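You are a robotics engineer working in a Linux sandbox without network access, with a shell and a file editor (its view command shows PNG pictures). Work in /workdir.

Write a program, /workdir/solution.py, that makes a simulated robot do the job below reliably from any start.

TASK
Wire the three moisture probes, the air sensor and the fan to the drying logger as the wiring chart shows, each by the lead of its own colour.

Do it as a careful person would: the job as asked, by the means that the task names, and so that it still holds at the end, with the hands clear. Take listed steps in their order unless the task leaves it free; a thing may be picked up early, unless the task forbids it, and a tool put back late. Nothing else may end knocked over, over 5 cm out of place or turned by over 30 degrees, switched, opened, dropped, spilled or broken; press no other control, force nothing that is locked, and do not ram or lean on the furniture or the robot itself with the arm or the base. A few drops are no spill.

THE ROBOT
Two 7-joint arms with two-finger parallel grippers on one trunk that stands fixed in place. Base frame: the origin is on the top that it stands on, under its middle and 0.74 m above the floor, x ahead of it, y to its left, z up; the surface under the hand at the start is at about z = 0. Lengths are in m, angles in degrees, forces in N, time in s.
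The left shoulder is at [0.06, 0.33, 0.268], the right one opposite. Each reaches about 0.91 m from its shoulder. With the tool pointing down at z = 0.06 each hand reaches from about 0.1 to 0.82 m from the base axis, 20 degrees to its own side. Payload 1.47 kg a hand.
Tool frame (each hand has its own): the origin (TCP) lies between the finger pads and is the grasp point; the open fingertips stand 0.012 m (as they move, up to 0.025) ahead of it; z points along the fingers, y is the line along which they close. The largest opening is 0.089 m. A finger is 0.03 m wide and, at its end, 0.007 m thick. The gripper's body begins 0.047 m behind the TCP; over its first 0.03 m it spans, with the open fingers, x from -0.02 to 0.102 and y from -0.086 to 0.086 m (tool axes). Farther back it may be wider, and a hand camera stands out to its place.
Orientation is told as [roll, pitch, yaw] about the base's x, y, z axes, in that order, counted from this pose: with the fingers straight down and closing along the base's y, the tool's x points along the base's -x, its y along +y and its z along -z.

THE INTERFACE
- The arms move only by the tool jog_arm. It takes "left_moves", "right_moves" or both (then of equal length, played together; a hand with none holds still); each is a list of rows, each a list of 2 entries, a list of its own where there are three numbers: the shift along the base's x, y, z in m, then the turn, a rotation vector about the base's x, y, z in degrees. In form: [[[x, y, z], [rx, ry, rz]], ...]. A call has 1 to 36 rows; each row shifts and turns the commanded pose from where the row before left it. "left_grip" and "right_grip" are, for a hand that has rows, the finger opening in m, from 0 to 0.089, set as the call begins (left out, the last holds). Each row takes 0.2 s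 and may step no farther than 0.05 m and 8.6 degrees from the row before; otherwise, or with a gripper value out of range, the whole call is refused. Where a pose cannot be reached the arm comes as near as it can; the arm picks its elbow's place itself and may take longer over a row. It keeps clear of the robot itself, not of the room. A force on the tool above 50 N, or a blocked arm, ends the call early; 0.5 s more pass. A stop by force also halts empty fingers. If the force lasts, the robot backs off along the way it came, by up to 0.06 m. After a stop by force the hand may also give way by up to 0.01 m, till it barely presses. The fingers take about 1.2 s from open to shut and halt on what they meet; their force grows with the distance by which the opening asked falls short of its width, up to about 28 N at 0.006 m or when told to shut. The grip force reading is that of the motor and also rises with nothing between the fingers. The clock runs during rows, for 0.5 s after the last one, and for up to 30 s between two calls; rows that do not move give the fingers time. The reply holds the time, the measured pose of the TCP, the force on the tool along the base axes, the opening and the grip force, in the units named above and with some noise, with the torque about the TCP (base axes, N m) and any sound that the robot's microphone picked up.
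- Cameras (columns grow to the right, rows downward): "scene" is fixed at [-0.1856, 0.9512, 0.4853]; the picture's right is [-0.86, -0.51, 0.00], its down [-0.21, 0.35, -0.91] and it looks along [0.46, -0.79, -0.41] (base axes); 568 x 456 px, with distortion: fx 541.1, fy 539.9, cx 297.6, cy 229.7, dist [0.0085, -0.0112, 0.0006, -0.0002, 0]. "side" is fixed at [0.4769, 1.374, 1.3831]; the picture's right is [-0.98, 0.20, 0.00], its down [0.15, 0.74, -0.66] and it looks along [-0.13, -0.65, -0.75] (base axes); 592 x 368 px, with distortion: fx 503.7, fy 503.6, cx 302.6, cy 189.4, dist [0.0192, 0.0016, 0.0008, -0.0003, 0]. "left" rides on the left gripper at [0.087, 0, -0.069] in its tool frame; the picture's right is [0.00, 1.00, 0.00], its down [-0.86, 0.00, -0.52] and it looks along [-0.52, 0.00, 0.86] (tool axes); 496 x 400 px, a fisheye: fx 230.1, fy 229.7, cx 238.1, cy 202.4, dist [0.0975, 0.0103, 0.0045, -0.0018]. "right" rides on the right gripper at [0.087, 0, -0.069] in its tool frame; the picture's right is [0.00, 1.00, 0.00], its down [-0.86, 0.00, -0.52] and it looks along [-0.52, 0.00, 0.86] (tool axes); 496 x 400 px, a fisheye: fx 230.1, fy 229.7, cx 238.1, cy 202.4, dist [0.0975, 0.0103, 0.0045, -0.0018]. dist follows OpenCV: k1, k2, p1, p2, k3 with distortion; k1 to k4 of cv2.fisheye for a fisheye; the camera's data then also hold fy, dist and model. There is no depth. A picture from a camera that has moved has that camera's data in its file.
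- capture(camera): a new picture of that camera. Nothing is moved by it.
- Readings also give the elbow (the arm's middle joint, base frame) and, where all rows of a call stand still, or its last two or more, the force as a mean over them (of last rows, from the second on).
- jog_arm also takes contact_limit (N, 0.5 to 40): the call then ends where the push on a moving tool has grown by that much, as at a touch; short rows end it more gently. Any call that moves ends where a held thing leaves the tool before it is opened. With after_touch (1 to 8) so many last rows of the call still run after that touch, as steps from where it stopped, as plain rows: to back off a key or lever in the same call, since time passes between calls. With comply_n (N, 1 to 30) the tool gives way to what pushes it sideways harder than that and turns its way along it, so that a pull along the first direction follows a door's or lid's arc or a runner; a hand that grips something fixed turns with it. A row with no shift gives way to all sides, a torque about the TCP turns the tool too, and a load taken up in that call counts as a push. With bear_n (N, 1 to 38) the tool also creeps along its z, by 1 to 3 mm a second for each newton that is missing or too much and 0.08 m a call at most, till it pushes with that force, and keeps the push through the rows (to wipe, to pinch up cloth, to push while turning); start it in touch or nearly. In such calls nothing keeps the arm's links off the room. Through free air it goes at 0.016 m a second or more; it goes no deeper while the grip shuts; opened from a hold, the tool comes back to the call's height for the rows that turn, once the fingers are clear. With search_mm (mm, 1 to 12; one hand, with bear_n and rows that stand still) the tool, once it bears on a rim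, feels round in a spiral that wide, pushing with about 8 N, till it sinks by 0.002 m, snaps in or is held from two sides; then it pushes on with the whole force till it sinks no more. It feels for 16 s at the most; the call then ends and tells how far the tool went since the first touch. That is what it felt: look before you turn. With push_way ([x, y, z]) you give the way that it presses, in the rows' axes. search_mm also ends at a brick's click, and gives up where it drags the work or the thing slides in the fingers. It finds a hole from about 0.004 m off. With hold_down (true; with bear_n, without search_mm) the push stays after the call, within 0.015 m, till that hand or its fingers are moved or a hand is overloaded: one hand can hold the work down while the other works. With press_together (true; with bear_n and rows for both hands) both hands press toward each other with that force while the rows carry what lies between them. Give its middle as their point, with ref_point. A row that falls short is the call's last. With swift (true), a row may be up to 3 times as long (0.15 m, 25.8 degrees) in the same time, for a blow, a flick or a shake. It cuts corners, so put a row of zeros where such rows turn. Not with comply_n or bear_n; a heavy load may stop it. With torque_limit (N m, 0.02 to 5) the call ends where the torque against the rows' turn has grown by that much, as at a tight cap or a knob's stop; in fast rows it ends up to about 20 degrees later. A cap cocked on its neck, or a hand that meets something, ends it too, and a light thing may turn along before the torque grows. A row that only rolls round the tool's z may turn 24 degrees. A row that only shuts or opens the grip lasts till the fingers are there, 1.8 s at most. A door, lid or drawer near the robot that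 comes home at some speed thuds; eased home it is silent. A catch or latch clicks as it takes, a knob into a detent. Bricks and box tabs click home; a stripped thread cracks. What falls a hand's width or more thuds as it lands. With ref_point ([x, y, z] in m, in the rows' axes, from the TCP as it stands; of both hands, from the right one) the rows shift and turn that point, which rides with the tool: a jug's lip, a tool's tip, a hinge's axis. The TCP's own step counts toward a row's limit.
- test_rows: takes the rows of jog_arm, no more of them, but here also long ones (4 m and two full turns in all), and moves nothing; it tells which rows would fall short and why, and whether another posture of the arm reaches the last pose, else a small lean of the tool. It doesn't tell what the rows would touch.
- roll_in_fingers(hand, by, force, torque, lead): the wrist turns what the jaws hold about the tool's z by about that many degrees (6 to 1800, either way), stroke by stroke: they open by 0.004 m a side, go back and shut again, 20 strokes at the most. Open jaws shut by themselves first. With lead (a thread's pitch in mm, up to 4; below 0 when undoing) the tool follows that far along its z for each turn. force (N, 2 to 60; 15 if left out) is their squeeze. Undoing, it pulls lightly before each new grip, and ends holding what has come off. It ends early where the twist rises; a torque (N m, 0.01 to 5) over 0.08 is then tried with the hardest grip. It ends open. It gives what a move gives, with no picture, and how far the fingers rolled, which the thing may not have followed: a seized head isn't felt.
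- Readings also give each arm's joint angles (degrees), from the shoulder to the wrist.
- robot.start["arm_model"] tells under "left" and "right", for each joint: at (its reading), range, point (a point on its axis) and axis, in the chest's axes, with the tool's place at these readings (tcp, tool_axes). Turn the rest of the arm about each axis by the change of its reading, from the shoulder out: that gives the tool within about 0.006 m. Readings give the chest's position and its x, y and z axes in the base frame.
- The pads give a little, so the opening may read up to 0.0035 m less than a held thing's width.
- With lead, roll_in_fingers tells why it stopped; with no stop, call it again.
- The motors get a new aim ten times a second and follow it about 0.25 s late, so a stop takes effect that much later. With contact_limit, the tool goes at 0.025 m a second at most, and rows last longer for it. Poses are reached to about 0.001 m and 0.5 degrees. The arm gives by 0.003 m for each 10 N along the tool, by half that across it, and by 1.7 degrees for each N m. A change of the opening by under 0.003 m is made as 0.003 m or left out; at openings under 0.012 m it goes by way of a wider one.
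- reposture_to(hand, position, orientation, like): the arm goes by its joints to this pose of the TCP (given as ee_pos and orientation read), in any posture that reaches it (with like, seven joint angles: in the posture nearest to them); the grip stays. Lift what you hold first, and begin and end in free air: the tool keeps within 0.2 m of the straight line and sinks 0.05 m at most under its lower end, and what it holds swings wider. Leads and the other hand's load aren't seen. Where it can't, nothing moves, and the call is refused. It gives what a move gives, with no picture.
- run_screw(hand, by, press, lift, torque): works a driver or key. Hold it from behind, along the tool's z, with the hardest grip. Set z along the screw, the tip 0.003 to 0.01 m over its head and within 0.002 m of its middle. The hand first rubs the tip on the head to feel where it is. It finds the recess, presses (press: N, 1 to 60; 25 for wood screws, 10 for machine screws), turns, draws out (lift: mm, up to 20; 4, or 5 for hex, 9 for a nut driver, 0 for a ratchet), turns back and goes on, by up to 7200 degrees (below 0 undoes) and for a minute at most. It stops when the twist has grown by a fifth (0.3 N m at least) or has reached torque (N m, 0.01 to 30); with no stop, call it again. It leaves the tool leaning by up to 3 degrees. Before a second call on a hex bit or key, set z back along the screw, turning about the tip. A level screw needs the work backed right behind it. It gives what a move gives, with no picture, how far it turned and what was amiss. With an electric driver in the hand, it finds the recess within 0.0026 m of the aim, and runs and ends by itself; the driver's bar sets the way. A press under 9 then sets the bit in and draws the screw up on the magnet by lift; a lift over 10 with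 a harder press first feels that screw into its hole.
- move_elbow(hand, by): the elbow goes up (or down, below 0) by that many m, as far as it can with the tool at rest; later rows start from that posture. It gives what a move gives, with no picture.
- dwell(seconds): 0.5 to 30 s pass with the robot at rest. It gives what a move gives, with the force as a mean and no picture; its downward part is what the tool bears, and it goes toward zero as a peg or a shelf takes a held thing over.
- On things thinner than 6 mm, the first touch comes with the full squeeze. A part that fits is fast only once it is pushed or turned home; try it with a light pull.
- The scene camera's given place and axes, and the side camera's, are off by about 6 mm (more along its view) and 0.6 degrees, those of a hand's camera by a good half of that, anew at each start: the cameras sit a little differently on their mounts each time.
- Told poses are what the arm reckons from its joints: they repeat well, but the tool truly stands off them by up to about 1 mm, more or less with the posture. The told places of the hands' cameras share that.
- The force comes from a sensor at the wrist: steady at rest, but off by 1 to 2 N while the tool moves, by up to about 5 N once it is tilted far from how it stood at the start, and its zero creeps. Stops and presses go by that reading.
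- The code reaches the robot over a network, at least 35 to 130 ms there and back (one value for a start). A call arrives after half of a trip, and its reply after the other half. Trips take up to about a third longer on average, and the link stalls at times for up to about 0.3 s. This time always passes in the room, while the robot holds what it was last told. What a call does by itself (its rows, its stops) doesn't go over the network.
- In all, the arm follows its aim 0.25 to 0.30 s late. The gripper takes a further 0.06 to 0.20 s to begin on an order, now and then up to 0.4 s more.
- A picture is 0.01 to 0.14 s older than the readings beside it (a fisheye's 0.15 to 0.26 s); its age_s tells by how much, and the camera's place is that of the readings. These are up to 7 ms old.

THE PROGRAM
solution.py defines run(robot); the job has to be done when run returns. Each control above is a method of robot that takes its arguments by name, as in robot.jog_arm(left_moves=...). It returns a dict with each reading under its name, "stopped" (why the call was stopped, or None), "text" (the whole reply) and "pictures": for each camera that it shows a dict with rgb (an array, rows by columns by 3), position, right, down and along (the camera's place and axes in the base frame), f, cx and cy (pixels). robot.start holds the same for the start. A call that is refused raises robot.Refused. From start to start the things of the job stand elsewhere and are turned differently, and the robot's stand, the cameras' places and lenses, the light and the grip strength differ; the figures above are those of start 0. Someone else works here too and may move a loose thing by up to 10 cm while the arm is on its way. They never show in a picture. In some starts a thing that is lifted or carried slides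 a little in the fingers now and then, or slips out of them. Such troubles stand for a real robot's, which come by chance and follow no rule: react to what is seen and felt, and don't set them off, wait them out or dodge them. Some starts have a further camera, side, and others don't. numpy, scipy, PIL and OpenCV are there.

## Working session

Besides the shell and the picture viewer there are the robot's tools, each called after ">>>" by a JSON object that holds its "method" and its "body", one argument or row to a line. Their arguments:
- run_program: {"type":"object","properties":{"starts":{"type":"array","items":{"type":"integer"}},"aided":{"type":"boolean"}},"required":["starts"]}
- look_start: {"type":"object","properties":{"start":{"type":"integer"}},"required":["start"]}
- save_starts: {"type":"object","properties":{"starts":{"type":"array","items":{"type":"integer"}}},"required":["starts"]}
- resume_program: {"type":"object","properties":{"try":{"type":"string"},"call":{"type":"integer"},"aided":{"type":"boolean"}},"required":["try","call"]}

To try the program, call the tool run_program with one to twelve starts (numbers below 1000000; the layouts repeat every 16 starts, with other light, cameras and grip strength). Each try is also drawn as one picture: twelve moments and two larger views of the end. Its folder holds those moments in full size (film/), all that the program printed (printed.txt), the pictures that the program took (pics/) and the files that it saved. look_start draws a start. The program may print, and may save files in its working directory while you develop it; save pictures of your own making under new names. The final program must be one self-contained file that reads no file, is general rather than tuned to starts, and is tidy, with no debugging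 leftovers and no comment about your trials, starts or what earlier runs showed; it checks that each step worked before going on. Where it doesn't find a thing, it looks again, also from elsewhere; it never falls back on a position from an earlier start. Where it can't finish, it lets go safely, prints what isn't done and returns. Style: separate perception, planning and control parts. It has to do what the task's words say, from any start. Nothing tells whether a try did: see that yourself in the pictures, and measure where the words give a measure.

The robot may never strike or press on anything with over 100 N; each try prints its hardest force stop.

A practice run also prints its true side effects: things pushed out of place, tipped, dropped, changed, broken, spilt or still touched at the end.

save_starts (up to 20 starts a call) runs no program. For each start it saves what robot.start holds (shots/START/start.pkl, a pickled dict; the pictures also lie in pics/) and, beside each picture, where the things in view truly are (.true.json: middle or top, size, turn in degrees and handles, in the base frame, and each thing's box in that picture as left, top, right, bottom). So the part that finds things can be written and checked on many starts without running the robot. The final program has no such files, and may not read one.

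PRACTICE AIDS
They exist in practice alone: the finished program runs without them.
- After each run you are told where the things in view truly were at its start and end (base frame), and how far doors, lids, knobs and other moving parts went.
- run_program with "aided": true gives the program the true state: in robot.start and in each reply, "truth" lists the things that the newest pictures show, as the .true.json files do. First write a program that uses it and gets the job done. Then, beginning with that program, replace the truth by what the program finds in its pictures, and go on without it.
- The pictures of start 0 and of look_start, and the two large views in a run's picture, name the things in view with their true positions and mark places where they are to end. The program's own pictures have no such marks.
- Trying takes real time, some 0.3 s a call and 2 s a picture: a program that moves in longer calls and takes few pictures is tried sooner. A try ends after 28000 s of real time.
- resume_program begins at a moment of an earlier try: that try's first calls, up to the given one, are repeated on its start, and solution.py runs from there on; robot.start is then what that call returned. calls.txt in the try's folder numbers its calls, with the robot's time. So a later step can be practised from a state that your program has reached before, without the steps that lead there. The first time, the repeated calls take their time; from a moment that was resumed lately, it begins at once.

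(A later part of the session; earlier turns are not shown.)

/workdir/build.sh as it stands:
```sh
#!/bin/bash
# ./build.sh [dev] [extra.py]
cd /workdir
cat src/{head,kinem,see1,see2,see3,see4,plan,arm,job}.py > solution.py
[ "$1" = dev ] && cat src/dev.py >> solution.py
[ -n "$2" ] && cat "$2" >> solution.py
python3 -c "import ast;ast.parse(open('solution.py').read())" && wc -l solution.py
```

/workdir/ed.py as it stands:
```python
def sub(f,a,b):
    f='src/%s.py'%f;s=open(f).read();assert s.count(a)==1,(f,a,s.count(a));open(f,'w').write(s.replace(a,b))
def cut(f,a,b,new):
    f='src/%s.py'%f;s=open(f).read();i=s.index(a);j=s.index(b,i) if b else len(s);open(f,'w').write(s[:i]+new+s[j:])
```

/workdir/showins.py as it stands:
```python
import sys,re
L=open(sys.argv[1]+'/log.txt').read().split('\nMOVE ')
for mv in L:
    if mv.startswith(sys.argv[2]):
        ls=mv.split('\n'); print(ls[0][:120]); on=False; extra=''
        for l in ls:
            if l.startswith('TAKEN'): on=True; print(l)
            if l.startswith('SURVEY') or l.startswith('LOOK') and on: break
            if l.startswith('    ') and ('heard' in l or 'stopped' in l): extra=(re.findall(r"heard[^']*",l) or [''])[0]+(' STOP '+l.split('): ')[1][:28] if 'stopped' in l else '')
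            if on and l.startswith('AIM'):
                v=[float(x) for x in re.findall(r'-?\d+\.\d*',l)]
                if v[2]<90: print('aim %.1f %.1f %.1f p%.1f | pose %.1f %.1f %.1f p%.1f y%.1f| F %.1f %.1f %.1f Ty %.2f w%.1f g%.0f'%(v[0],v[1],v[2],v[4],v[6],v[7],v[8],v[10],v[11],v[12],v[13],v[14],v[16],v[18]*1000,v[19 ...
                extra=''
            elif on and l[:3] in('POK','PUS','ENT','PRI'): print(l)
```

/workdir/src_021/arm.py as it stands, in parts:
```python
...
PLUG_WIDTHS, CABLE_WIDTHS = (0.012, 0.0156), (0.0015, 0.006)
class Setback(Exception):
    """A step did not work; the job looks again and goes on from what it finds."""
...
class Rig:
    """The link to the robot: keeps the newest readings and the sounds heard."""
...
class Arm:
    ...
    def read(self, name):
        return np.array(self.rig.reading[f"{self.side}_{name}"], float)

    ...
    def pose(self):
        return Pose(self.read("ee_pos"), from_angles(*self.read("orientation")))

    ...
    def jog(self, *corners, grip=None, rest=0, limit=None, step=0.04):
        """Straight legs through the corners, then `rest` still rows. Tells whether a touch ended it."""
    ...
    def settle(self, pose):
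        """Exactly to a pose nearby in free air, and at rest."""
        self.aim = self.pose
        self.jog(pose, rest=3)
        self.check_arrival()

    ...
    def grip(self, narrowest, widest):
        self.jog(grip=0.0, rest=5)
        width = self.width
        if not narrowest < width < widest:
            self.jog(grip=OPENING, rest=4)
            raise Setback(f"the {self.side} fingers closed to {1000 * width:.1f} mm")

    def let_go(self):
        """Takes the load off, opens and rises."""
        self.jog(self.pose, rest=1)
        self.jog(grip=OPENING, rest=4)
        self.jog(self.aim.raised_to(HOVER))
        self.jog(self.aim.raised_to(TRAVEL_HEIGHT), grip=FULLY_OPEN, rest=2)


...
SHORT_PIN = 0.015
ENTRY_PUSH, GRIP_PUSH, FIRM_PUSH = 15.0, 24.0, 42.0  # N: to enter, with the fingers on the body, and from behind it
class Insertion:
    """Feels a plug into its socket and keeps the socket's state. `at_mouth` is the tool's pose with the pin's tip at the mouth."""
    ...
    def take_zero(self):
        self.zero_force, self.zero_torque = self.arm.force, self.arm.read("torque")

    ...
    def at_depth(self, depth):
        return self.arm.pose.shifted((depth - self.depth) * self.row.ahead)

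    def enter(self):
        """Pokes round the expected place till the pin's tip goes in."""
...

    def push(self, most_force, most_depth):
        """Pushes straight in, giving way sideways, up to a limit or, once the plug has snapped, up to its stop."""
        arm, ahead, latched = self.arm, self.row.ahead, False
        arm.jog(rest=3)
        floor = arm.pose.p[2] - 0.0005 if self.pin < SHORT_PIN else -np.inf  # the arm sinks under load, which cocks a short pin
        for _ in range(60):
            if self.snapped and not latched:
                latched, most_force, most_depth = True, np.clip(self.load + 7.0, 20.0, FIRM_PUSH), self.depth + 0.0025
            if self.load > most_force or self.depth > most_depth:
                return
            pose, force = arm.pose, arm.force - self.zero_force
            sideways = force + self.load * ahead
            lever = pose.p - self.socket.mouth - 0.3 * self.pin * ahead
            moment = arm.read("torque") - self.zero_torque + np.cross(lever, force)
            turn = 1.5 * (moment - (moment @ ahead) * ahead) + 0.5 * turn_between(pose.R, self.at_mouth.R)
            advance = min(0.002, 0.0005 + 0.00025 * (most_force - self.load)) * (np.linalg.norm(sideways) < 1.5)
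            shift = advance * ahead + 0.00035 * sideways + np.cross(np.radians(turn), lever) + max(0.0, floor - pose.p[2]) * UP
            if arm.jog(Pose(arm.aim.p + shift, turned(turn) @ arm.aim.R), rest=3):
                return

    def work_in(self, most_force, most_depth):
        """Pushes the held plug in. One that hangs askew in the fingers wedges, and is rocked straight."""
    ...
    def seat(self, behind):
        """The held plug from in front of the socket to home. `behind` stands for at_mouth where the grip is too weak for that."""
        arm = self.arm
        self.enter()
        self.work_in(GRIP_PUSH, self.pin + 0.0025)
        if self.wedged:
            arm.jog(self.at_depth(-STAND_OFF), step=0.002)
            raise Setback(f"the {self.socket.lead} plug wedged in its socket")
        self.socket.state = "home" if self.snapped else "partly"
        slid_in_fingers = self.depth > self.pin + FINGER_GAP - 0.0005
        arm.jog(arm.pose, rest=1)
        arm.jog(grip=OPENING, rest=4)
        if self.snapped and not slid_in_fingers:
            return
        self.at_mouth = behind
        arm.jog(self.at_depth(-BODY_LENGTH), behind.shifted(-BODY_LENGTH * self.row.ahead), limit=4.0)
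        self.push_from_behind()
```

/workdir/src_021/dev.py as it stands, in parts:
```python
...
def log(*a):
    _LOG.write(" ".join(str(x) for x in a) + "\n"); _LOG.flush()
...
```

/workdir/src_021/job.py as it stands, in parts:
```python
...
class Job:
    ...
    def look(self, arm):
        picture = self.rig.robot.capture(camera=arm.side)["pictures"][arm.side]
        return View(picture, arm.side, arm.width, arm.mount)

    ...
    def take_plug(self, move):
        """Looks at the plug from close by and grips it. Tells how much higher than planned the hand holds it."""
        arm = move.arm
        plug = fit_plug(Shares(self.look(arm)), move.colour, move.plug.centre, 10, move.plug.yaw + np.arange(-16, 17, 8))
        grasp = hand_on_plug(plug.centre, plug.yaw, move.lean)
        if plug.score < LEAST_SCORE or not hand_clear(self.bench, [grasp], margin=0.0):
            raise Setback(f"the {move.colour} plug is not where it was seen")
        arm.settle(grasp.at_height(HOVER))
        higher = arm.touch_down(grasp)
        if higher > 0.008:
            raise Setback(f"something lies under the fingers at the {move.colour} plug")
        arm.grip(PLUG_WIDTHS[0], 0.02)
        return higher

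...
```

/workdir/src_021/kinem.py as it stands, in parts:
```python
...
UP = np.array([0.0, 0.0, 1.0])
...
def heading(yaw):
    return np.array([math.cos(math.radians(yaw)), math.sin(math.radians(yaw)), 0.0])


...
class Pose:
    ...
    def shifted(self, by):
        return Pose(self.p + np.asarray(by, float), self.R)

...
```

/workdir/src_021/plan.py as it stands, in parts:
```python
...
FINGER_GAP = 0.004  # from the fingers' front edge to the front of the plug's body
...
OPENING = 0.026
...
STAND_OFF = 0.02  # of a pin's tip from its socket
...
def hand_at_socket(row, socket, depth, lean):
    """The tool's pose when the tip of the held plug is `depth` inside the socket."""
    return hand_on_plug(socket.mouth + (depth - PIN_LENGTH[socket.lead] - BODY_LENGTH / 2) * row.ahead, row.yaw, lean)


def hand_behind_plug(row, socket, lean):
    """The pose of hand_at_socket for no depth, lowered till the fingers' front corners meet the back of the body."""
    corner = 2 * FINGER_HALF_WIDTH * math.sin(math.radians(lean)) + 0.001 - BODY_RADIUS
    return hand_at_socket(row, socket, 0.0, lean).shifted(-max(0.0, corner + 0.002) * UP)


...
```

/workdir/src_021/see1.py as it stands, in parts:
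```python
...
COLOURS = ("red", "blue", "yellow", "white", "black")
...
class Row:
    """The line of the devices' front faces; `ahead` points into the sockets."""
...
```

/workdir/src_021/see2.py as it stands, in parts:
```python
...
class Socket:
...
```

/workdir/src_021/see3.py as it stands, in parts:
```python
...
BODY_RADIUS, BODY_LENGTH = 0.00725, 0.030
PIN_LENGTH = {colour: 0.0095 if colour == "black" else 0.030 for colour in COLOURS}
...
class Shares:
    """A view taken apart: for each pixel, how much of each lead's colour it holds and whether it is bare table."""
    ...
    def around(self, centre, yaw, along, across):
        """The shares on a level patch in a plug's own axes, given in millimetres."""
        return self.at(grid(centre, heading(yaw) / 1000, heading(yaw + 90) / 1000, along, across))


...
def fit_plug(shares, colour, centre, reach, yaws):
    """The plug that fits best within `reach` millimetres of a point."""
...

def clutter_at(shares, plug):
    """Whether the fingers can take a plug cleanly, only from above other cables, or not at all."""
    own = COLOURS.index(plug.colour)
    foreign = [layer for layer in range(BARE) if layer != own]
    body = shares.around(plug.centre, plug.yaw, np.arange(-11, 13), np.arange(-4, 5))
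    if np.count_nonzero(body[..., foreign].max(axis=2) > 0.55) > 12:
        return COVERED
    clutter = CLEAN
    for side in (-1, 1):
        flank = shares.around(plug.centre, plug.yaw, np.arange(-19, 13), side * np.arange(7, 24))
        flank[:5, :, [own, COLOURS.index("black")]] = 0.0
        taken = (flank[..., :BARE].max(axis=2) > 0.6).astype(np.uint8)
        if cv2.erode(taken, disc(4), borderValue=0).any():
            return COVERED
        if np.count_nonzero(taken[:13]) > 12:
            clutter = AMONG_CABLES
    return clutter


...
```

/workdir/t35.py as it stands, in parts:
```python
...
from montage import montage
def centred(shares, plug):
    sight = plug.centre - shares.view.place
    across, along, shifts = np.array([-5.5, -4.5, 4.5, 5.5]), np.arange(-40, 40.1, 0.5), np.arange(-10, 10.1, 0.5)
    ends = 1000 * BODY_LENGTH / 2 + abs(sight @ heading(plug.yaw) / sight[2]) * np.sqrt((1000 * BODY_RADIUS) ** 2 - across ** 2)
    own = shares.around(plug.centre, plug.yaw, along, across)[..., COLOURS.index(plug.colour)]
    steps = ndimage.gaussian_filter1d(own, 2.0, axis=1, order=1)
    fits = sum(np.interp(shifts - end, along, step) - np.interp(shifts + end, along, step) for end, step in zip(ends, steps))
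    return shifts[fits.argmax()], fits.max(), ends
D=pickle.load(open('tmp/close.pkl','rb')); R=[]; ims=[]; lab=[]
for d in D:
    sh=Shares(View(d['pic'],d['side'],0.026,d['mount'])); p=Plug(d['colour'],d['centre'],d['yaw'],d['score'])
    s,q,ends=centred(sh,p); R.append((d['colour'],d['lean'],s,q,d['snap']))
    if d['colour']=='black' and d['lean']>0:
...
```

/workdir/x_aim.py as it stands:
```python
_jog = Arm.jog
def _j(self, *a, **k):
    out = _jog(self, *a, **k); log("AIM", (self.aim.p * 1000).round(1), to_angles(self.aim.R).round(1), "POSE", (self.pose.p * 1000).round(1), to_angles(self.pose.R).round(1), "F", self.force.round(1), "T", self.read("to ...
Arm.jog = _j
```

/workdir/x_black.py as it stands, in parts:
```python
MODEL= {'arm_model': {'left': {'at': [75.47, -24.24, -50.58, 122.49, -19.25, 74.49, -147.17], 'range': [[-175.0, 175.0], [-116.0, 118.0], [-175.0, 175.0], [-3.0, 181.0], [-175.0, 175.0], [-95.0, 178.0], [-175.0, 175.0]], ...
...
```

```bash
cd /workdir && python3 - <<'E'
from ed import *
sub('see3','''def clutter_at(shares, plug):''','''def centred(shares, plug):
    """The plug, shifted along its axis to lie between the two ends of its outline, which a slanted view draws apart."""
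    across, along, shifts = np.array([-5.5, -4.5, 4.5, 5.5]), np.arange(-40, 40.1, 0.5), np.arange(-10, 10.1, 0.5)
    sight = plug.centre - shares.view.place
    ends = 500 * BODY_LENGTH + abs(sight @ heading(plug.yaw) / sight[2]) * np.sqrt((1000 * BODY_RADIUS) ** 2 - across ** 2)
    own = shares.around(plug.centre, plug.yaw, along, across)[..., COLOURS.index(plug.colour)]
    edges = ndimage.gaussian_filter1d(own, 2.0, axis=1, order=1)
    fits = sum(np.interp(shifts - end, along, edge) - np.interp(shifts + end, along, edge) for end, edge in zip(ends, edges))
    return replace(plug, centre=plug.centre + shifts[fits.argmax()] / 1000 * heading(plug.yaw))


def clutter_at(shares, plug):''')
sub('job','''        arm = move.arm
        plug = fit_plug(Shares(self.look(arm)), move.colour, move.plug.centre, 10, move.plug.yaw + np.arange(-16, 17, 8))
''','''        arm = move.arm
        shares = Shares(self.look(arm))
        plug = fit_plug(shares, move.colour, move.plug.centre, 10, move.plug.yaw + np.arange(-16, 17, 8))
        if move.colour == "black":  # it merges with its own shadow
            plug = centred(shares, plug)
''')
sub('arm','''    def push(self, most_force, most_depth):
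        """Pushes straight in, giving way sideways, up to a limit or, once the plug has snapped, up to its stop."""
        arm, ahead, latched = self.arm, self.row.ahead, False
        arm.jog(rest=3)
        floor = arm.pose.p[2] - 0.0005 if self.pin < SHORT_PIN else -np.inf  # the arm sinks under load, which cocks a short pin
''','''    def push(self, most_force, most_depth):
        """Pushes straight in, giving way sideways, up to a limit or, once the plug has snapped, up to its stop."""
        arm, ahead, latched = self.arm, self.row.ahead, False
        arm.jog(rest=3)
''')
sub('arm','''            sideways = force + self.load * ahead
''','''            give = 0.00035 * (force + self.load * ahead)
            if self.pin < SHORT_PIN and self.socket.state != "empty":  # it would not guide the hand, but be cocked by it
                give[2] = 0.7 * (self.at_mouth.p[2] - pose.p[2])
''')
sub('arm','''(np.linalg.norm(sideways) < 1.5)''','''(np.linalg.norm(give) < 0.00053)''')
sub('arm','''advance * ahead + 0.00035 * sideways + np.cross(np.radians(turn), lever) + max(0.0, floor - pose.p[2]) * UP''','''advance * ahead + give + np.cross(np.radians(turn), lever)''')
sub('arm','''        self.enter()
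        self.work_in(GRIP_PUSH, self.pin + 0.0025)
        if self.wedged:
            arm.jog(self.at_depth(-STAND_OFF), step=0.002)
            raise Setback(f"the {self.socket.lead} plug wedged in its socket")
        self.socket.state = "home" if self.snapped else "partly"
''','''        self.enter()
        self.socket.state = "partly"
        self.work_in(GRIP_PUSH, self.pin + 0.0025)
        if self.wedged:
            self.socket.state = "empty"
            arm.jog(self.at_depth(-STAND_OFF), step=0.002)
            raise Setback(f"the {self.socket.lead} plug wedged in its socket")
        self.socket.state = "home" if self.snapped else "partly"
''')
E
awk '/^MOVE 531.9/{b=1} b&&/^    /{print; n++} n>16{exit}' runs/034_start1023/log.txt | cut -c1-120; awk '$2>560 && $2<615' runs/034_start1023/calls.txt | tr '\n' ';'; grep -n "^MODEL" x_black.py | cut -c1-20
```

```text
    rep l 535.6 [0.3499, 0.3977, 0.2827] [0.2, 11.1, 2.7] F [-0.5, -0.3, -0.2] w 0.0888 [-57, -33, 36, 131, 14, 88, 153]
    rep l 537.1 [0.3139, 0.5809, 0.3362] [0.1, 6.0, 6.1] F [-0.7, -0.5, -0.4] w 0.0888 [-55, -20, 10, 118, 0, 86, 141]  
    rep l 538.7 [0.2772, 0.7638, 0.3893] [-0.2, 0.9, 9.5] F [-0.5, -0.2, -0.6] w 0.0888 [-62, 4, -1, 86, 0, 91, 126]   
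    rep l 539.7 [0.2693, 0.8002, 0.3999] [0.0, 0.0, 10.0] F [-0.8, -0.2, -1.2] w 0.0888 [-63, 10, -3, 77, 0, 94, 124]   
    jog l 541.0 [0.2696, 0.7997, 0.4] [0.1, 0.0, 10.0] F [-0.59, -0.34, -0.31] w 0.0888 [-63, 10, -3, 77, 0, 94, 124]   
    jog r 542.7 [0.2703, -0.8004, 0.4002] [0.1, 0.0, -10.0] F [-0.3, -0.51, 0.96] w 0.0255 [-67, 10, 1, 76, 0, 94, 124] 
    jog r 544.0 [0.27, -0.7993, 0.3299] [0.0, 0.0, -10.0] F [0.2, -0.2, 0.8] w 0.0255 [-66, 7, 0, 92, 0, 81, 124]   
    rep r 549.0 [0.2699, -0.2232, 0.3296] [0.2, -22.0, -12.0] F [0.7, -0.5, 0.4] w 0.0255 [-28, -47, 33, 129, -160, -71,
    rep r 550.3 [0.2833, -0.2233, 0.2193] [0.1, -22.1, -12.0] F [0.7, -0.4, 0.8] w 0.0255 [-24, -44, 40, 145, -158, -52,
    jog r 551.9 [0.2827, -0.2227, 0.1202] [0.1, -22.1, -12.0] F [0.58, -0.41, 0.31] w 0.0255 [-26, -37, 51, 156, -151, -
    jog r 553.6 [0.2869, -0.2231, 0.1201] [0.2, -22.1, -12.0] F [0.31, -0.83, 0.88] w 0.0255 [-27, -36, 51, 155, -152, -
    jog r 557.6 [0.2872, -0.2232, 0.0374] [0.1, -22.0, -12.0] F [0.4, -0.5, 0.5] w 0.0255 [-43, -23, 73, 160, -146, -13,
    jog r 559.5 [0.2867, -0.2233, 0.0291] [0.1, -22.1, -12.0] F [0.0, -0.5, 1.1] w 0.0255 [-46, -22, 77, 160, -144, -10,
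    jog r 560.6 [0.2867, -0.2232, 0.0301] [0.2, -22.1, -12.0] F [0.0, -0.3, 0.6] w 0.0255 [-46, -22, 76, 160, -144, -11,
    jog r 562.9 [0.2868, -0.2232, 0.03] [-0.1, -21.6, -11.9] F [0.03, -0.71, 0.82] w 0.0144 [-47, -22, 77, 160, -144, -1
    jog r 567.4 [0.2837, -0.223, 0.1201] [-0.1, -21.7, -11.9] F [0.3, -0.3, 0.3] w 0.0144 [-28, -37, 52, 156, -149, -34,
    jog r 572.8 [0.3437, -0.3194, 0.12] [-0.1, -21.6, -0.1] F [0.4, -0.8, 0.3] w 0.0144 [-28, -19, 22, 153, -158, -25, -
274 560.6 s jog_arm;275 562.9 s jog_arm;276 567.4 s jog_arm;277 572.8 s jog_arm;278 575.6 s jog_arm;279 577.0 s jog_arm;280 579.2 s jog_arm;281 581.6 s jog_arm;282 582.9 s jog_arm;283 584.4 s jog_arm;284 585.9 s jog_arm;285 587.1 s jog_arm;286 588.6 s jog_arm;287 590.1 s jog_arm;288 591.6 s jog_arm;289 593.1 s jog_arm;290 594.6 s jog_arm;291 596.1 s jog_arm;292 597.5 s jog_arm;293 599.0 s jog_arm;294 600.5 s jog_arm;295 602.0 s jog_arm;296 603.5 s jog_arm;297 604.6 s jog_arm;298 606.5 s jog_arm;299 609.1 s jog_arm;300 611.4 s jog_arm;301 614.2 s jog_arm;1:MODEL= {'arm_model
```

```bash
cd /workdir && (head -1 x_black.py; cat x_aim.py; cat <<'E'
def run(robot):
    class R:
        Refused = robot.Refused
        start = {**robot.start, **MODEL}
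        def __getattr__(s, k): return getattr(robot, k)
    rig = Rig(R()); arm = Arm(rig, "right"); arm.aim = arm.pose
    mouth = [0.4003, -0.3196, 0.0451]
    row = Row(np.array([mouth[0], 0.0, 0.0]), 0.0); socket = Socket(np.array(mouth), "black", None, "black")
    at_mouth = hand_at_socket(row, socket, 0.0, 22.0).shifted(0.0003 * UP)
    try:
        for k, (cock, up, clamp) in enumerate([(None, 0, 0), (0, 0.002, False), (0, 0.002, True), (-0.003, 0.002, False), (-0.003, 0.002, True), (0.002, 0.002, True)]):
            log("MOVE", k, cock, up, clamp); log("TAKEN")
            socket.state = "empty"
            arm.settle(at_mouth.shifted(-STAND_OFF * row.ahead))
            ins = Insertion(arm, row, socket, at_mouth)
            if cock is None:
                ins.seat(hand_behind_plug(row, socket, 22.0).shifted(0.002 * UP))
            else:
                ins.enter(); socket.state = "partly"
                ins.at_mouth = at_mouth.shifted(cock * UP)
                ins.push(12.0, 0.008)
                arm.jog(arm.pose, rest=1); arm.jog(grip=OPENING, rest=4)
                behind = hand_behind_plug(row, socket, 22.0).shifted(up * UP); ins.at_mouth = behind
                arm.jog(ins.at_depth(-BODY_LENGTH), behind.shifted(-BODY_LENGTH * row.ahead), limit=4.0)
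                butting = ins.pin - BODY_LENGTH + FINGER_GAP
                arm.jog(grip=0.0095, rest=6); ins.take_zero()
                arm.jog(ins.at_depth(butting), limit=4.0, step=0.0015)
                if clamp: arm.jog(grip=0.0, rest=6)
                ins.push(FIRM_PUSH, butting + 0.004)
                arm.jog(arm.pose, rest=1); arm.jog(grip=OPENING, rest=4)
            if k == 5: break
            arm.jog(grip=OPENING, rest=4)
            arm.jog(hand_at_socket(row, socket, PIN_LENGTH["black"] + 0.001, 22.0), limit=4.0, rest=3)
            arm.grip(*PLUG_WIDTHS)
            arm.jog(hand_at_socket(row, socket, -STAND_OFF, 22.0), step=0.002, rest=3)
            at_mouth = hand_at_socket(row, socket, 0.0, 22.0)
    except Exception: log(traceback.format_exc())
    arm.let_go()
E
) > x_rear.py; ./build.sh dev x_rear.py
```

```text
1726 solution.py
```

>>> {"method": "resume_program", "body": {
  "try": "runs/034_start1023",
  "call": 277
}}

```text
start 1023: the program ran to its end; ended at 648 s after 46 calls; force stops 0; side effects: none; picture: runs/035_start1023/film.png
truly, at the start (base frame, m): blue lead middle [0.239, 0.385, 0.003]; blue plug middle [0.351, 0.423, 0.007], turned -104.0 degrees; blue plug middle [0.321, 0.3, 0.007], turned -104.0 degrees; white lead middle [0.2, 0.193, 0.003]; white plug middle [0.3, 0.257, 0.007], turned -90.0 degrees; white plug middle [0.301, 0.131, 0.007], turned -90.0 degrees; red lead middle [0.22, 0.035, 0.003]; red plug middle [0.332, 0.074, 0.007], turned -103.0 degrees; red plug middle [0.303, -0.049, 0.007], turned -103.0 degrees; black lead middle [0.261, -0.082, 0.003]; black plug middle [0.32, 0.02, 0.007], turned -68.0 degrees; black plug middle [0.366, -0.097, 0.007], turned -68.0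 degrees; yellow lead middle [0.244, -0.391, 0.003]; yellow plug middle [0.346, -0.33, 0.007], turned -91.0 degrees; yellow plug middle [0.343, -0.456, 0.007], turned -91.0 degrees; wiring chart middle [0.627, -0.08, 0.169], turned -87.0 degrees
truly, at the end (base frame, m): blue lead middle [0.222, 0.498, 0.003]; blue plug middle [0.329, 0.561, 0.007], turned -97.0 degrees; blue plug middle [0.308, 0.485, 0.007], turned -59.0 degrees; white lead middle [0.2, 0.193, 0.003]; white plug middle [0.3, 0.257, 0.007], turned -90.0 degrees; white plug middle [0.301, 0.131, 0.007], turned -90.0 degrees; red lead middle [0.22, 0.035, 0.003]; red plug middle [0.332, 0.074, 0.007], turned -103.0 degrees; red plug middle [0.303, -0.049, 0.007], turned -103.0 degrees; black lead middle [0.291, -0.211, 0.012]; black plug middle [0.385, -0.088, 0.045], turned -90.0 degrees; black plug middle [0.381, -0.32, 0.039], turned -89.0 degrees; yellow lead middle [0.244, -0.391, 0.003]; yellow plug middle [0.346, -0.33, 0.007], turned -91.0 degrees; yellow plug middle [0.343, -0.456, 0.007], turned -91.0 degrees; wiring chart middle [0.627, -0.08, 0.169], turned -87.0 degrees
```

```bash
cd /workdir && python3 showins.py runs/035_start1023 0 | cut -c1-140; tail -14 runs/035_start1023/log.txt | cut -c1-200
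```

```text
    arm.grip(*PLUG_WIDTHS)
    ~~~~~~~~^^^^^^^^^^^^^^
  File "solution.py", line 1242, in grip
    raise Setback(f"the {self.side} fingers closed to {1000 * width:.1f} mm")
<run_path>.Setback: the right fingers closed to 0.0 mm

    jog r 643.2 [0.3732, -0.3202, 0.0712] [0.2, -22.0, 0.2] F [0.3, -1.1, 0.9] w 0.0261 [-39, -6, 33, 151, -156, -13, -28]   
AIM [ 373.2 -320.2   71.2] [  0.2 -22.    0.2] POSE [ 373.2 -320.2   71.2] [  0.2 -22.    0.2] F [ 0.3 -1.1  0.9] T [0.15 0.1  0.06] 0.0261 0.0
    jog r 644.7 [0.3732, -0.3202, 0.0712] [0.2, -22.0, 0.2] F [0.4, -1.22, 0.74] w 0.0261 [-39, -6, 33, 151, -156, -13, -28] {'right_grip': 0.026}  
AIM [ 373.2 -320.2   71.2] [  0.2 -22.    0.2] POSE [ 373.2 -320.2   71.2] [  0.2 -22.    0.2] F [ 0.4 -1.2  0.7] T [0.2  0.09 0.09] 0.0261 0.1
    jog r 645.8 [0.3731, -0.3212, 0.1206] [0.2, -22.1, 0.2] F [0.1, -1.2, 0.2] w 0.0261 [-38, -14, 31, 148, -155, -24, -28]   
AIM [ 373.2 -320.2  120. ] [  0.2 -22.    0.2] POSE [ 373.1 -321.2  120.6] [  0.2 -22.1   0.2] F [ 0.1 -1.2  0.2] T [0.18 0.03 0.07] 0.0261 0.1
    jog r 647.5 [0.3734, -0.3208, 0.2205] [0.2, -22.4, 0.2] F [-0.1, -0.85, 1.13] w 0.0888 [-40, -25, 28, 138, -157, -44, -26] {'right_grip': 0.089}  
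AIM [ 373.2 -320.2  220. ] [  0.2 -22.    0.2] POSE [ 373.4 -320.8  220.5] [  0.2 -22.4   0.2] F [-0.1 -0.8  1.1] T [0.13 0.09 0.05] 0.0888 0.0
```

```bash
cd /workdir && sed -i "s/^L=open(sys.argv\[1\]+'\/log.txt').read()/L=('\\\\n'+open(sys.argv[1]+'\/log.txt').read())/" showins.py && python3 showins.py runs/035_start1023 0 | cut -c1-140
```

```text
0 None 0 0
TAKEN
aim 343.5 -319.6 67.9 p-22.0 | pose 343.6 -319.8 67.9 p-22.2 y-0.2| F 0.8 -1.0 0.2 Ty 0.13 w14.4 g28 
aim 358.5 -319.6 67.9 p-22.0 | pose 358.3 -319.9 68.2 p-22.2 y0.3| F 0.1 -0.9 0.6 Ty 0.07 w14.4 g28 
aim 367.3 -319.6 67.9 p-22.0 | pose 366.6 -319.7 67.2 p-22.0 y0.3| F -2.7 0.0 1.0 Ty 0.13 w14.4 g28 
aim 367.3 -319.6 67.9 p-22.0 | pose 366.6 -319.7 67.2 p-22.0 y0.3| F -3.0 0.0 1.0 Ty 0.08 w14.4 g28 
aim 369.3 -319.1 68.1 p-22.1 | pose 367.4 -318.9 67.6 p-22.0 y0.0| F -3.9 -0.6 -0.2 Ty 0.14 w14.4 g28 
POKED black False (15.0, 0.0038) 3.9 [-4.   0.3 -0.8]
ENTERED black 3.9
aim 369.3 -319.1 68.1 p-22.1 | pose 367.4 -318.9 67.6 p-22.0 y0.0| F -3.7 -0.0 -0.3 Ty 0.12 w14.4 g28 
aim 371.3 -318.9 68.2 p-22.2 | pose 367.8 -318.7 67.7 p-21.9 y-0.2| F -6.3 -1.1 0.6 Ty 0.13 w14.4 g28 
aim 373.2 -319.0 68.3 p-22.3 | pose 367.9 -318.4 67.6 p-21.7 y-0.1| F -9.1 -1.1 2.2 Ty 0.17 w14.4 g28 
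aim 375.1 -319.2 68.4 p-22.6 | pose 369.2 -319.3 67.2 p-21.7 y-0.3| F -9.9 -1.2 2.1 Ty 0.24 w14.4 g28 
aim 375.0 -319.3 68.8 p-22.7 | pose 369.1 -319.4 67.1 p-21.9 y0.0| F -9.1 -1.6 -0.2 Ty 0.23 w14.4 g28 
aim 375.0 -319.5 69.3 p-22.9 | pose 369.2 -319.4 67.1 p-21.9 y0.0| F -9.1 -1.5 -0.1 Ty 0.25 w14.4 g28 
aim 374.9 -319.7 69.9 p-23.0 | pose 369.2 -319.3 67.6 p-22.1 y0.2| F -8.0 -1.0 -1.6 Ty 0.35 w14.4 g28 
aim 377.0 -319.7 70.2 p-22.9 | pose 369.3 -319.3 67.6 p-22.0 y0.2| F -11.3 -0.6 1.2 Ty 0.30 w14.4 g28 
aim 379.0 -319.6 70.4 p-22.9 | pose 370.2 -319.4 67.9 p-21.6 y0.1| F -13.6 -1.8 1.5 Ty 0.36 w14.4 g28 
aim 380.9 -319.9 70.3 p-23.1 | pose 370.7 -319.1 67.4 p-21.6 y-0.3| F -16.2 -0.8 1.0 Ty 0.35 w14.4 g28 
aim 382.8 -319.9 70.5 p-23.4 | pose 371.0 -318.9 67.0 p-21.9 y-0.2| F -18.4 -2.1 1.0 Ty 0.42 w14.4 g28 
aim 382.7 -320.4 71.1 p-23.5 | pose 371.1 -319.2 67.2 p-21.9 y-0.2| F -16.8 -0.3 -0.4 Ty 0.43 w14.4 g28 
aim 382.7 -320.2 71.6 p-23.6 | pose 371.2 -319.2 67.2 p-21.9 y-0.2| F -16.8 -0.3 -0.4 Ty 0.48 w14.4 g28 
aim 382.7 -320.1 72.1 p-23.7 | pose 371.6 -319.5 68.5 p-22.1 y0.4| F -15.9 -1.0 -0.4 Ty 0.48 w14.4 g28 
aim 384.7 -319.9 71.7 p-23.6 | pose 372.2 -319.2 67.8 p-21.9 y0.1| F -18.3 -2.0 1.2 Ty 0.50 w14.4 g28 
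aim 386.6 -320.3 71.8 p-23.6 | pose 374.2 -319.5 68.3 p-21.9 y0.0| F -18.9 -1.4 0.6 Ty 0.51 w14.4 g28 
aim 388.3 -320.4 71.6 p-23.7 | pose 375.9 -319.3 68.0 p-21.7 y0.1| F -18.9 -0.4 0.4 Ty 0.55 w14.4 g28 
PUSHED black False (24.0, 0.012) 12.4 [-19.1   0.4  -0.2]
aim 375.9 -319.3 68.0 p-21.7 | pose 375.9 -319.2 68.2 p-21.6 y-0.0| F -2.6 -1.3 1.8 Ty 0.09 w14.4 g28 
aim 375.9 -319.3 68.0 p-21.7 | pose 375.9 -319.2 68.1 p-21.6 y-0.0| F -0.1 -0.7 0.9 Ty 0.07 w26.1 g0 
aim 333.5 -319.6 62.7 p-22.0 | pose 333.1 -319.2 62.5 p-22.1 y0.2| F 0.4 -1.1 0.9 Ty 0.11 w26.1 g0 
aim 333.5 -319.6 62.7 p-22.0 | pose 333.2 -319.2 62.5 p-22.1 y0.2| F 0.7 -1.0 0.8 Ty 0.16 w9.9 g0 
aim 344.0 -319.1 61.9 p-22.1 | pose 344.0 -319.1 61.9 p-22.1 y0.1| F -0.7 -0.7 0.5 Ty 0.02 w9.9 g0  STOP the force on the tool change
aim 344.0 -319.1 61.9 p-22.1 | pose 344.0 -319.1 61.9 p-22.1 y0.2| F -0.4 -1.0 0.4 Ty 0.08 w9.9 g0 
aim 344.0 -319.1 62.3 p-22.2 | pose 343.8 -319.2 62.8 p-22.1 y0.2| F 0.1 -0.8 0.5 Ty 0.06 w9.9 g0 
aim 345.9 -318.9 62.0 p-22.4 | pose 344.1 -319.4 62.3 p-22.4 y0.2| F -3.6 -1.0 1.6 Ty 0.05 w10.5 g0 
aim 347.9 -318.8 62.3 p-22.4 | pose 344.4 -319.0 61.8 p-22.1 y0.1| F -5.9 -1.7 1.2 Ty 0.14 w9.9 g0 
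aim 347.9 -319.0 62.8 p-22.5 | pose 344.4 -319.0 61.8 p-22.1 y0.1| F -6.1 -1.8 1.0 Ty 0.15 w10.5 g0 
aim 347.8 -319.3 63.3 p-22.6 | pose 344.3 -319.9 62.2 p-22.1 y0.2| F -4.9 -0.5 -0.2 Ty 0.13 w10.5 g1 
aim 349.8 -319.0 63.4 p-22.8 | pose 349.9 -319.6 64.2 p-23.1 y-0.5| F 0.4 -0.8 1.5 Ty 0.05 w9.9 g0 
aim 349.9 -319.1 62.7 p-22.4 | pose 349.8 -319.4 63.4 p-22.6 y-0.4| F -0.4 -1.2 2.0 Ty 0.01 w9.9 g0 
aim 352.0 -319.3 62.3 p-22.3 | pose 351.0 -319.7 62.6 p-22.5 y0.1| F -2.3 -0.8 2.1 Ty 0.11 w10.5 g1 
aim 354.0 -319.2 62.5 p-22.1 | pose 354.6 -319.3 63.1 p-22.2 y0.3| F -1.5 -1.4 1.6 Ty 0.03 w9.9 g0 
PUSHED black False (42.0, -0.012499999999999997) -8.9 [-2.1 -0.4  0.8]
aim 352.6 -319.3 63.1 p-22.2 | pose 352.4 -320.1 63.9 p-22.2 y0.3| F 0.0 -1.4 1.1 Ty 0.08 w9.9 g0 
aim 352.6 -319.3 63.1 p-22.2 | pose 353.4 -319.9 63.4 p-22.2 y0.5| F 0.4 -0.8 0.8 Ty 0.09 w26.1 g0 
aim 374.0 -319.6 67.6 p-22.0 | pose 373.9 -319.9 67.9 p-22.2 y0.5| F -0.1 -1.1 0.9 Ty 0.06 w26.1 g0 
aim 374.0 -319.6 67.6 p-22.0 | pose 373.4 -320.0 70.9 p-21.9 y0.3| F -2.0 -0.3 5.9 Ty 0.17 w0.0 g22 
aim 374.0 -319.6 67.6 p-22.0 | pose 373.2 -320.2 71.2 p-22.0 y0.2| F 0.2 -1.2 1.0 Ty 0.10 w26.1 g0 
aim 373.2 -320.2 71.2 p-22.0 | pose 373.2 -320.2 71.2 p-22.0 y0.2| F 0.3 -1.1 0.9 Ty 0.10 w26.1 g0 
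aim 373.2 -320.2 71.2 p-22.0 | pose 373.2 -320.2 71.2 p-22.0 y0.2| F 0.4 -1.2 0.7 Ty 0.09 w26.1 g0 
```

```bash
cd /workdir && python3 - <<'E'
s=open('x_rear.py').read()
s=s.replace("[(None, 0, 0), (0, 0.002, False), (0, 0.002, True), (-0.003, 0.002, False), (-0.003, 0.002, True), (0.002, 0.002, True)]","[(0, -0.002, True), (0, -0.002, False), (-0.002, -0.002, True), (-0.002, -0.002, False), (0.002, -0.002, True), (0, -0.002, True)]")
s=s.replace("ins.push(12.0, 0.008)","ins.push(14.0, 0.009)")
s=s.replace('''                ins.push(FIRM_PUSH, butting + 0.004)
''','''                ins.push(8.0, butting + 0.004)
                ins.at_mouth = behind.shifted(0.0025 * UP)
                ins.push(FIRM_PUSH, butting + 0.004)
''')
open('x_rear.py','w').write(s)
E
./build.sh dev x_rear.py
```

```text
1728 solution.py
```

>>> {"method": "resume_program", "body": {
  "try": "runs/034_start1023",
  "call": 277
}}

```text
start 1023: the program ran to its end; ended at 744 s after 105 calls; force stops 0; side effects: none; picture: runs/036_start1023/film.png
truly, at the start (base frame, m): blue lead middle [0.239, 0.385, 0.003]; blue plug middle [0.351, 0.423, 0.007], turned -104.0 degrees; blue plug middle [0.321, 0.3, 0.007], turned -104.0 degrees; white lead middle [0.2, 0.193, 0.003]; white plug middle [0.3, 0.257, 0.007], turned -90.0 degrees; white plug middle [0.301, 0.131, 0.007], turned -90.0 degrees; red lead middle [0.22, 0.035, 0.003]; red plug middle [0.332, 0.074, 0.007], turned -103.0 degrees; red plug middle [0.303, -0.049, 0.007], turned -103.0 degrees; black lead middle [0.261, -0.082, 0.003]; black plug middle [0.32, 0.02, 0.007], turned -68.0 degrees; black plug middle [0.366, -0.097, 0.007], turned -68.0 degrees; yellow lead middle [0.244, -0.391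, 0.003]; yellow plug middle [0.346, -0.33, 0.007], turned -91.0 degrees; yellow plug middle [0.343, -0.456, 0.007], turned -91.0 degrees; wiring chart middle [0.627, -0.08, 0.169], turned -87.0 degrees
truly, at the end (base frame, m): blue lead middle [0.222, 0.498, 0.003]; blue plug middle [0.329, 0.561, 0.007], turned -97.0 degrees; blue plug middle [0.308, 0.485, 0.007], turned -59.0 degrees; white lead middle [0.2, 0.193, 0.003]; white plug middle [0.3, 0.257, 0.007], turned -90.0 degrees; white plug middle [0.301, 0.131, 0.007], turned -90.0 degrees; red lead middle [0.22, 0.035, 0.003]; red plug middle [0.332, 0.074, 0.007], turned -103.0 degrees; red plug middle [0.303, -0.049, 0.007], turned -103.0 degrees; black lead middle [0.287, -0.207, 0.009]; black plug middle [0.385, -0.088, 0.045], turned -90.0 degrees; black plug middle [0.372, -0.319, 0.008], turned -100.0 degrees; yellow lead middle [0.244, -0.391, 0.003]; yellow plug middle [0.346, -0.33, 0.007], turned -91.0 degrees; yellow plug middle [0.343, -0.456, 0.007], turned -91.0 degrees; wiring chart middle [0.627, -0.08, 0.169], turned -87.0 degrees
```

```bash
cd /workdir && python3 showins.py runs/036_start1023 "" | cut -c1-130 | sed -n '14,140p' | sed 's/aim [0-9.]* -[0-9.]* /a/; s/ p-[0-9.]* |/ |/; s/ p-[0-9.]* y[-0-9.]*|/ |/'
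```

```text
a68.0 | pose 368.7 -319.3 66.1 | F -9.6 -0.0 0.7 Ty 0.25 w14.4 g28 
a69.2 | pose 368.8 -319.4 66.5 | F -8.4 -0.7 -2.0 Ty 0.32 w14.4 g28 
a70.2 | pose 368.8 -319.2 68.0 | F -8.1 -0.6 -1.8 Ty 0.36 w14.4 g28 
a70.2 | pose 369.2 -319.3 67.8 | F -10.7 -0.3 0.7 Ty 0.34 w14.4 g28 
a70.2 | pose 369.4 -319.2 67.6 | F -11.7 -0.6 -0.5 Ty 0.35 w14.4 g28 
a70.3 | pose 369.5 -319.1 67.5 | F -12.8 -1.3 -0.9 Ty 0.39 w14.4 g28 
a70.6 | pose 369.8 -319.0 67.5 | F -14.5 -1.9 0.2 Ty 0.43 w14.4 g28 
POKED black False (14.0, 0.009) 6.3 [-14.9  -1.1  -0.4]
a67.5 | pose 369.8 -319.0 67.5 | F 0.1 -0.5 0.9 Ty 0.11 w14.4 g28 
a67.5 | pose 369.8 -319.0 67.5 | F 0.3 -0.5 0.6 Ty 0.04 w26.1 g0 
a58.7 | pose 333.0 -319.0 59.0 | F 0.5 -1.0 0.8 Ty 0.11 w26.1 g0 
a58.7 | pose 334.5 -319.8 59.0 | F 0.5 -0.7 0.6 Ty 0.14 w9.9 g0 
a58.0 | pose 342.5 -319.2 58.0 | F -0.4 -0.7 0.6 Ty 0.08 w9.9 g0  STOP the force on the tool cha
a58.0 | pose 342.3 -319.0 59.2 | F -1.4 -0.7 1.1 Ty 0.11 w3.3 g26 
a58.0 | pose 342.3 -319.0 59.2 | F -2.0 -0.5 1.0 Ty 0.12 w3.3 g26 
a57.5 | pose 342.3 -319.3 57.9 | F -4.8 -0.2 2.3 Ty 0.12 w3.3 g26 
a58.0 | pose 342.1 -319.4 57.9 | F -4.0 -0.4 1.4 Ty 0.17 w3.3 g26 
a58.6 | pose 342.1 -319.4 58.0 | F -4.1 -0.4 1.2 Ty 0.24 w3.3 g26 
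a59.2 | pose 342.5 -319.2 59.1 | F -7.2 -1.9 1.6 Ty 0.17 w3.3 g25 
a58.6 | pose 342.4 -319.3 58.5 | F -6.0 -0.5 1.4 Ty 0.14 w3.3 g26 
a58.7 | pose 342.4 -319.3 58.5 | F -7.3 -1.1 1.4 Ty 0.14 w3.3 g26 
a58.7 | pose 342.5 -319.3 58.2 | F -9.2 -0.2 1.9 Ty 0.21 w3.3 g26 
POKED black False (8.0, -0.012499999999999997) -21.0 [-9.7  0.5  1.3]
a58.7 | pose 342.5 -319.3 58.1 | F -9.1 -0.1 1.8 Ty 0.29 w3.3 g25 
a60.9 | pose 342.4 -319.2 59.2 | F -8.3 -0.9 -0.8 Ty 0.27 w3.3 g25 
a62.1 | pose 342.3 -319.0 60.1 | F -7.7 -1.7 -0.9 Ty 0.31 w3.3 g26 
a62.7 | pose 342.4 -318.9 60.9 | F -7.8 -1.2 -0.9 Ty 0.30 w3.3 g26 
a62.7 | pose 342.5 -319.3 61.2 | F -9.6 -0.7 -0.8 Ty 0.31 w3.3 g26 
a62.5 | pose 342.7 -319.3 60.6 | F -13.3 -0.9 1.3 Ty 0.32 w3.3 g25 
a62.7 | pose 342.6 -319.5 60.2 | F -16.5 -0.6 0.8 Ty 0.41 w3.3 g26 
a63.3 | pose 342.6 -319.5 60.4 | F -16.5 -0.9 -0.2 Ty 0.34 w3.3 g26 
a63.7 | pose 342.6 -319.5 60.4 | F -16.4 -0.8 -0.1 Ty 0.35 w3.3 g26 
a64.0 | pose 342.6 -319.5 60.4 | F -16.6 -0.7 -0.1 Ty 0.34 w3.3 g26 
a64.4 | pose 342.8 -319.5 60.8 | F -16.0 -0.7 -1.1 Ty 0.42 w3.3 g26 
a64.5 | pose 342.9 -319.2 60.3 | F -19.1 -1.6 -0.1 Ty 0.40 w3.3 g26 
a65.2 | pose 342.9 -319.3 60.3 | F -19.6 -0.8 -0.1 Ty 0.42 w3.3 g26 
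a65.8 | pose 343.1 -319.6 60.9 | F -18.6 -1.0 -1.3 Ty 0.48 w3.3 g25 
a65.9 | pose 343.2 -319.6 60.8 | F -20.8 -1.1 0.3 Ty 0.48 w3.3 g26 
a66.2 | pose 343.6 -319.9 61.1 | F -23.8 -1.1 -0.1 Ty 0.47 w3.3 g26 
a66.1 | pose 343.9 -319.6 60.9 | F -26.4 -1.2 1.8 Ty 0.49 w3.3 g26 
a66.1 | pose 344.0 -319.6 61.0 | F -29.5 -0.7 1.9 Ty 0.55 w3.3 g26 
a66.0 | pose 344.1 -319.6 60.9 | F -33.4 -0.5 3.4 Ty 0.59 w3.3 g26 
a66.0 | pose 344.0 -319.6 60.5 | F -36.3 -1.9 4.5 Ty 0.59 w3.3 g26 
a66.4 | pose 344.0 -319.7 60.4 | F -34.7 0.4 2.3 Ty 0.64 w3.3 g26 
a66.9 | pose 344.0 -319.6 60.4 | F -36.0 -2.2 3.2 Ty 0.65 w3.3 g26 
a67.5 | pose 344.0 -319.7 60.8 | F -33.9 0.4 0.8 Ty 0.69 w3.3 g26 
a67.6 | pose 344.1 -319.7 60.9 | F -37.9 -1.4 4.1 Ty 0.69 w3.3 g26 
a67.8 | pose 344.2 -319.7 60.9 | F -39.0 -0.8 4.1 Ty 0.73 w3.3 g25 
a67.9 | pose 344.2 -319.7 60.9 | F -39.8 -1.6 5.0 Ty 0.68 w3.3 g26 
a68.0 | pose 344.1 -319.6 60.7 | F -39.8 -0.4 5.2 Ty 0.71 w3.3 g25 
a68.4 | pose 344.3 -319.5 60.6 | F -40.3 -0.5 6.4 Ty 0.68 w3.3 g26 
a68.8 | pose 344.3 -319.5 60.6 | F -39.8 -1.7 5.2 Ty 0.71 w3.3 g26 
a69.0 | pose 344.3 -319.6 60.5 | F -39.7 -0.3 5.5 Ty 0.67 w3.3 g26 
a69.3 | pose 344.4 -319.6 60.5 | F -39.1 -0.2 4.5 Ty 0.68 w3.3 g26 
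a69.5 | pose 344.3 -319.6 60.3 | F -40.4 -1.2 6.3 Ty 0.66 w3.3 g25 
a70.1 | pose 344.2 -319.7 60.1 | F -39.4 -0.9 4.7 Ty 0.68 w3.3 g26 
a70.9 | pose 344.3 -319.8 60.1 | F -38.2 -0.6 2.9 Ty 0.75 w3.3 g26 
a71.6 | pose 344.3 -319.5 60.4 | F -37.7 -0.2 2.1 Ty 0.75 w3.3 g26 
a71.9 | pose 344.3 -319.5 60.6 | F -37.5 -0.6 1.9 Ty 0.79 w3.3 g25 
a72.2 | pose 344.3 -319.6 61.0 | F -38.7 -1.1 3.9 Ty 0.79 w3.3 g25 
a72.3 | pose 344.3 -319.7 61.0 | F -39.3 -0.2 5.4 Ty 0.74 w3.3 g26 
a72.4 | pose 344.4 -319.6 61.0 | F -40.3 -1.4 6.6 Ty 0.71 w3.3 g26 
a72.6 | pose 344.4 -319.5 60.8 | F -40.7 -1.9 7.4 Ty 0.75 w3.3 g25 
a62.3 | pose 344.4 -320.5 62.3 | F -39.6 -0.7 5.9 Ty 0.11 w3.3 g25  STOP the arm was blocked; th
PUSHED black False (42.0, -0.012499999999999997) -19.1 [-40.2   0.    5.3]
a62.3 | pose 344.4 -320.5 62.2 | F -2.2 -2.1 4.7 Ty 0.12 w3.3 g26 
a62.3 | pose 344.3 -320.5 62.6 | F 0.1 -0.6 1.4 Ty 0.09 w26.1 g0 
a62.3 | pose 344.4 -320.5 62.6 | F 0.3 -0.7 1.2 Ty 0.14 w26.1 g0 
a67.6 | pose 374.1 -318.6 66.2 | F 0.5 -1.0 1.0 Ty 0.15 w26.1 g0 
a67.6 | pose 374.0 -319.3 66.1 | F -0.5 -1.5 1.3 Ty 0.17 w14.4 g28 
a67.6 | pose 343.7 -318.6 65.9 | F 0.1 -0.6 0.8 Ty 0.06 w14.4 g27 
1 0 -0.002 False
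TAKEN
a67.6 | pose 343.8 -319.8 68.0 | F 0.3 -0.9 0.8 Ty 0.10 w14.4 g28 
a67.6 | pose 358.2 -319.8 67.9 | F -0.0 -0.8 0.8 Ty 0.06 w14.4 g28 
a67.6 | pose 367.0 -319.9 67.7 | F -0.4 -1.0 0.1 Ty 0.13 w14.4 g28 
a67.6 | pose 367.0 -319.9 67.8 | F -0.7 -1.0 0.2 Ty 0.16 w14.4 g28 
a67.5 | pose 368.2 -319.8 67.6 | F -3.2 -0.4 1.5 Ty 0.12 w14.4 g28 
POKED black False (15.0, 0.0038) 4.7 [-3.2  0.4  0.7]
ENTERED black 4.7
a67.5 | pose 368.2 -319.8 67.6 | F -3.3 -0.4 1.7 Ty 0.11 w14.4 g28 
a67.5 | pose 368.2 -319.7 67.8 | F -6.8 -1.6 3.6 Ty 0.17 w14.4 g27 
a67.2 | pose 368.4 -319.8 67.7 | F -10.8 -1.6 5.3 Ty 0.18 w14.4 g28 
a67.0 | pose 368.2 -319.7 67.5 | F -12.2 -2.2 5.2 Ty 0.26 w14.4 g28 
a67.1 | pose 368.3 -319.7 67.2 | F -14.5 -1.3 6.5 Ty 0.26 w14.4 g28 
POKED black False (14.0, 0.009) 4.8 [-14.5  -0.6   5.7]
a67.2 | pose 368.3 -319.7 67.2 | F -0.6 -0.9 0.8 Ty 0.07 w14.4 g28 
a67.2 | pose 368.3 -319.7 67.1 | F 0.0 -0.8 0.9 Ty 0.07 w26.1 g0 
a58.7 | pose 333.5 -319.8 59.0 | F -0.2 -0.7 1.2 Ty 0.06 w26.1 g0 
a58.7 | pose 333.3 -319.5 59.0 | F 0.3 -0.9 0.8 Ty 0.10 w9.9 g0 
a59.0 | pose 347.3 -320.1 58.6 | F -0.1 -0.7 0.9 Ty 0.03 w9.9 g0 
a59.0 | pose 347.0 -320.1 58.5 | F 0.1 -0.7 0.8 Ty 0.06 w9.9 g0 
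a59.1 | pose 349.1 -319.5 58.3 | F 0.3 -0.7 1.0 Ty 0.12 w9.9 g0 
a59.4 | pose 351.3 -320.0 59.4 | F 0.1 -0.7 0.5 Ty 0.02 w9.9 g0 
POKED black False (8.0, -0.012499999999999997) -12.2 [-0.2  0.1 -0.3]
a59.4 | pose 351.2 -319.9 59.4 | F 0.1 -0.6 0.4 Ty 0.00 w9.9 g0 
PUSHED black False (42.0, -0.012499999999999997) -12.3 [-0.2  0.2 -0.4]
a59.4 | pose 351.3 -320.0 59.4 | F 0.0 -0.7 0.1 Ty 0.01 w9.9 g0 
a59.4 | pose 351.3 -320.0 59.4 | F 0.1 -0.6 0.4 Ty 0.05 w26.1 g0 
a59.4 | pose 351.3 -320.0 59.4 | F 0.1 -0.6 0.4 Ty 0.06 w26.1 g0 
a67.6 | pose 374.3 -319.5 67.5 | F 0.2 -0.8 1.2 Ty 0.08 w26.1 g0 
a67.6 | pose 374.2 -319.5 67.5 | F 0.2 -0.7 1.2 Ty 0.12 w0.0 g22 
a67.6 | pose 374.2 -319.5 67.5 | F 0.2 -0.7 1.2 Ty 0.06 w26.1 g0 
a67.5 | pose 374.2 -319.5 67.5 | F 0.3 -0.7 1.2 Ty 0.12 w26.1 g0 
a67.5 | pose 374.2 -319.5 67.5 | F 0.2 -0.7 1.2 Ty 0.10 w26.1 g0 
```

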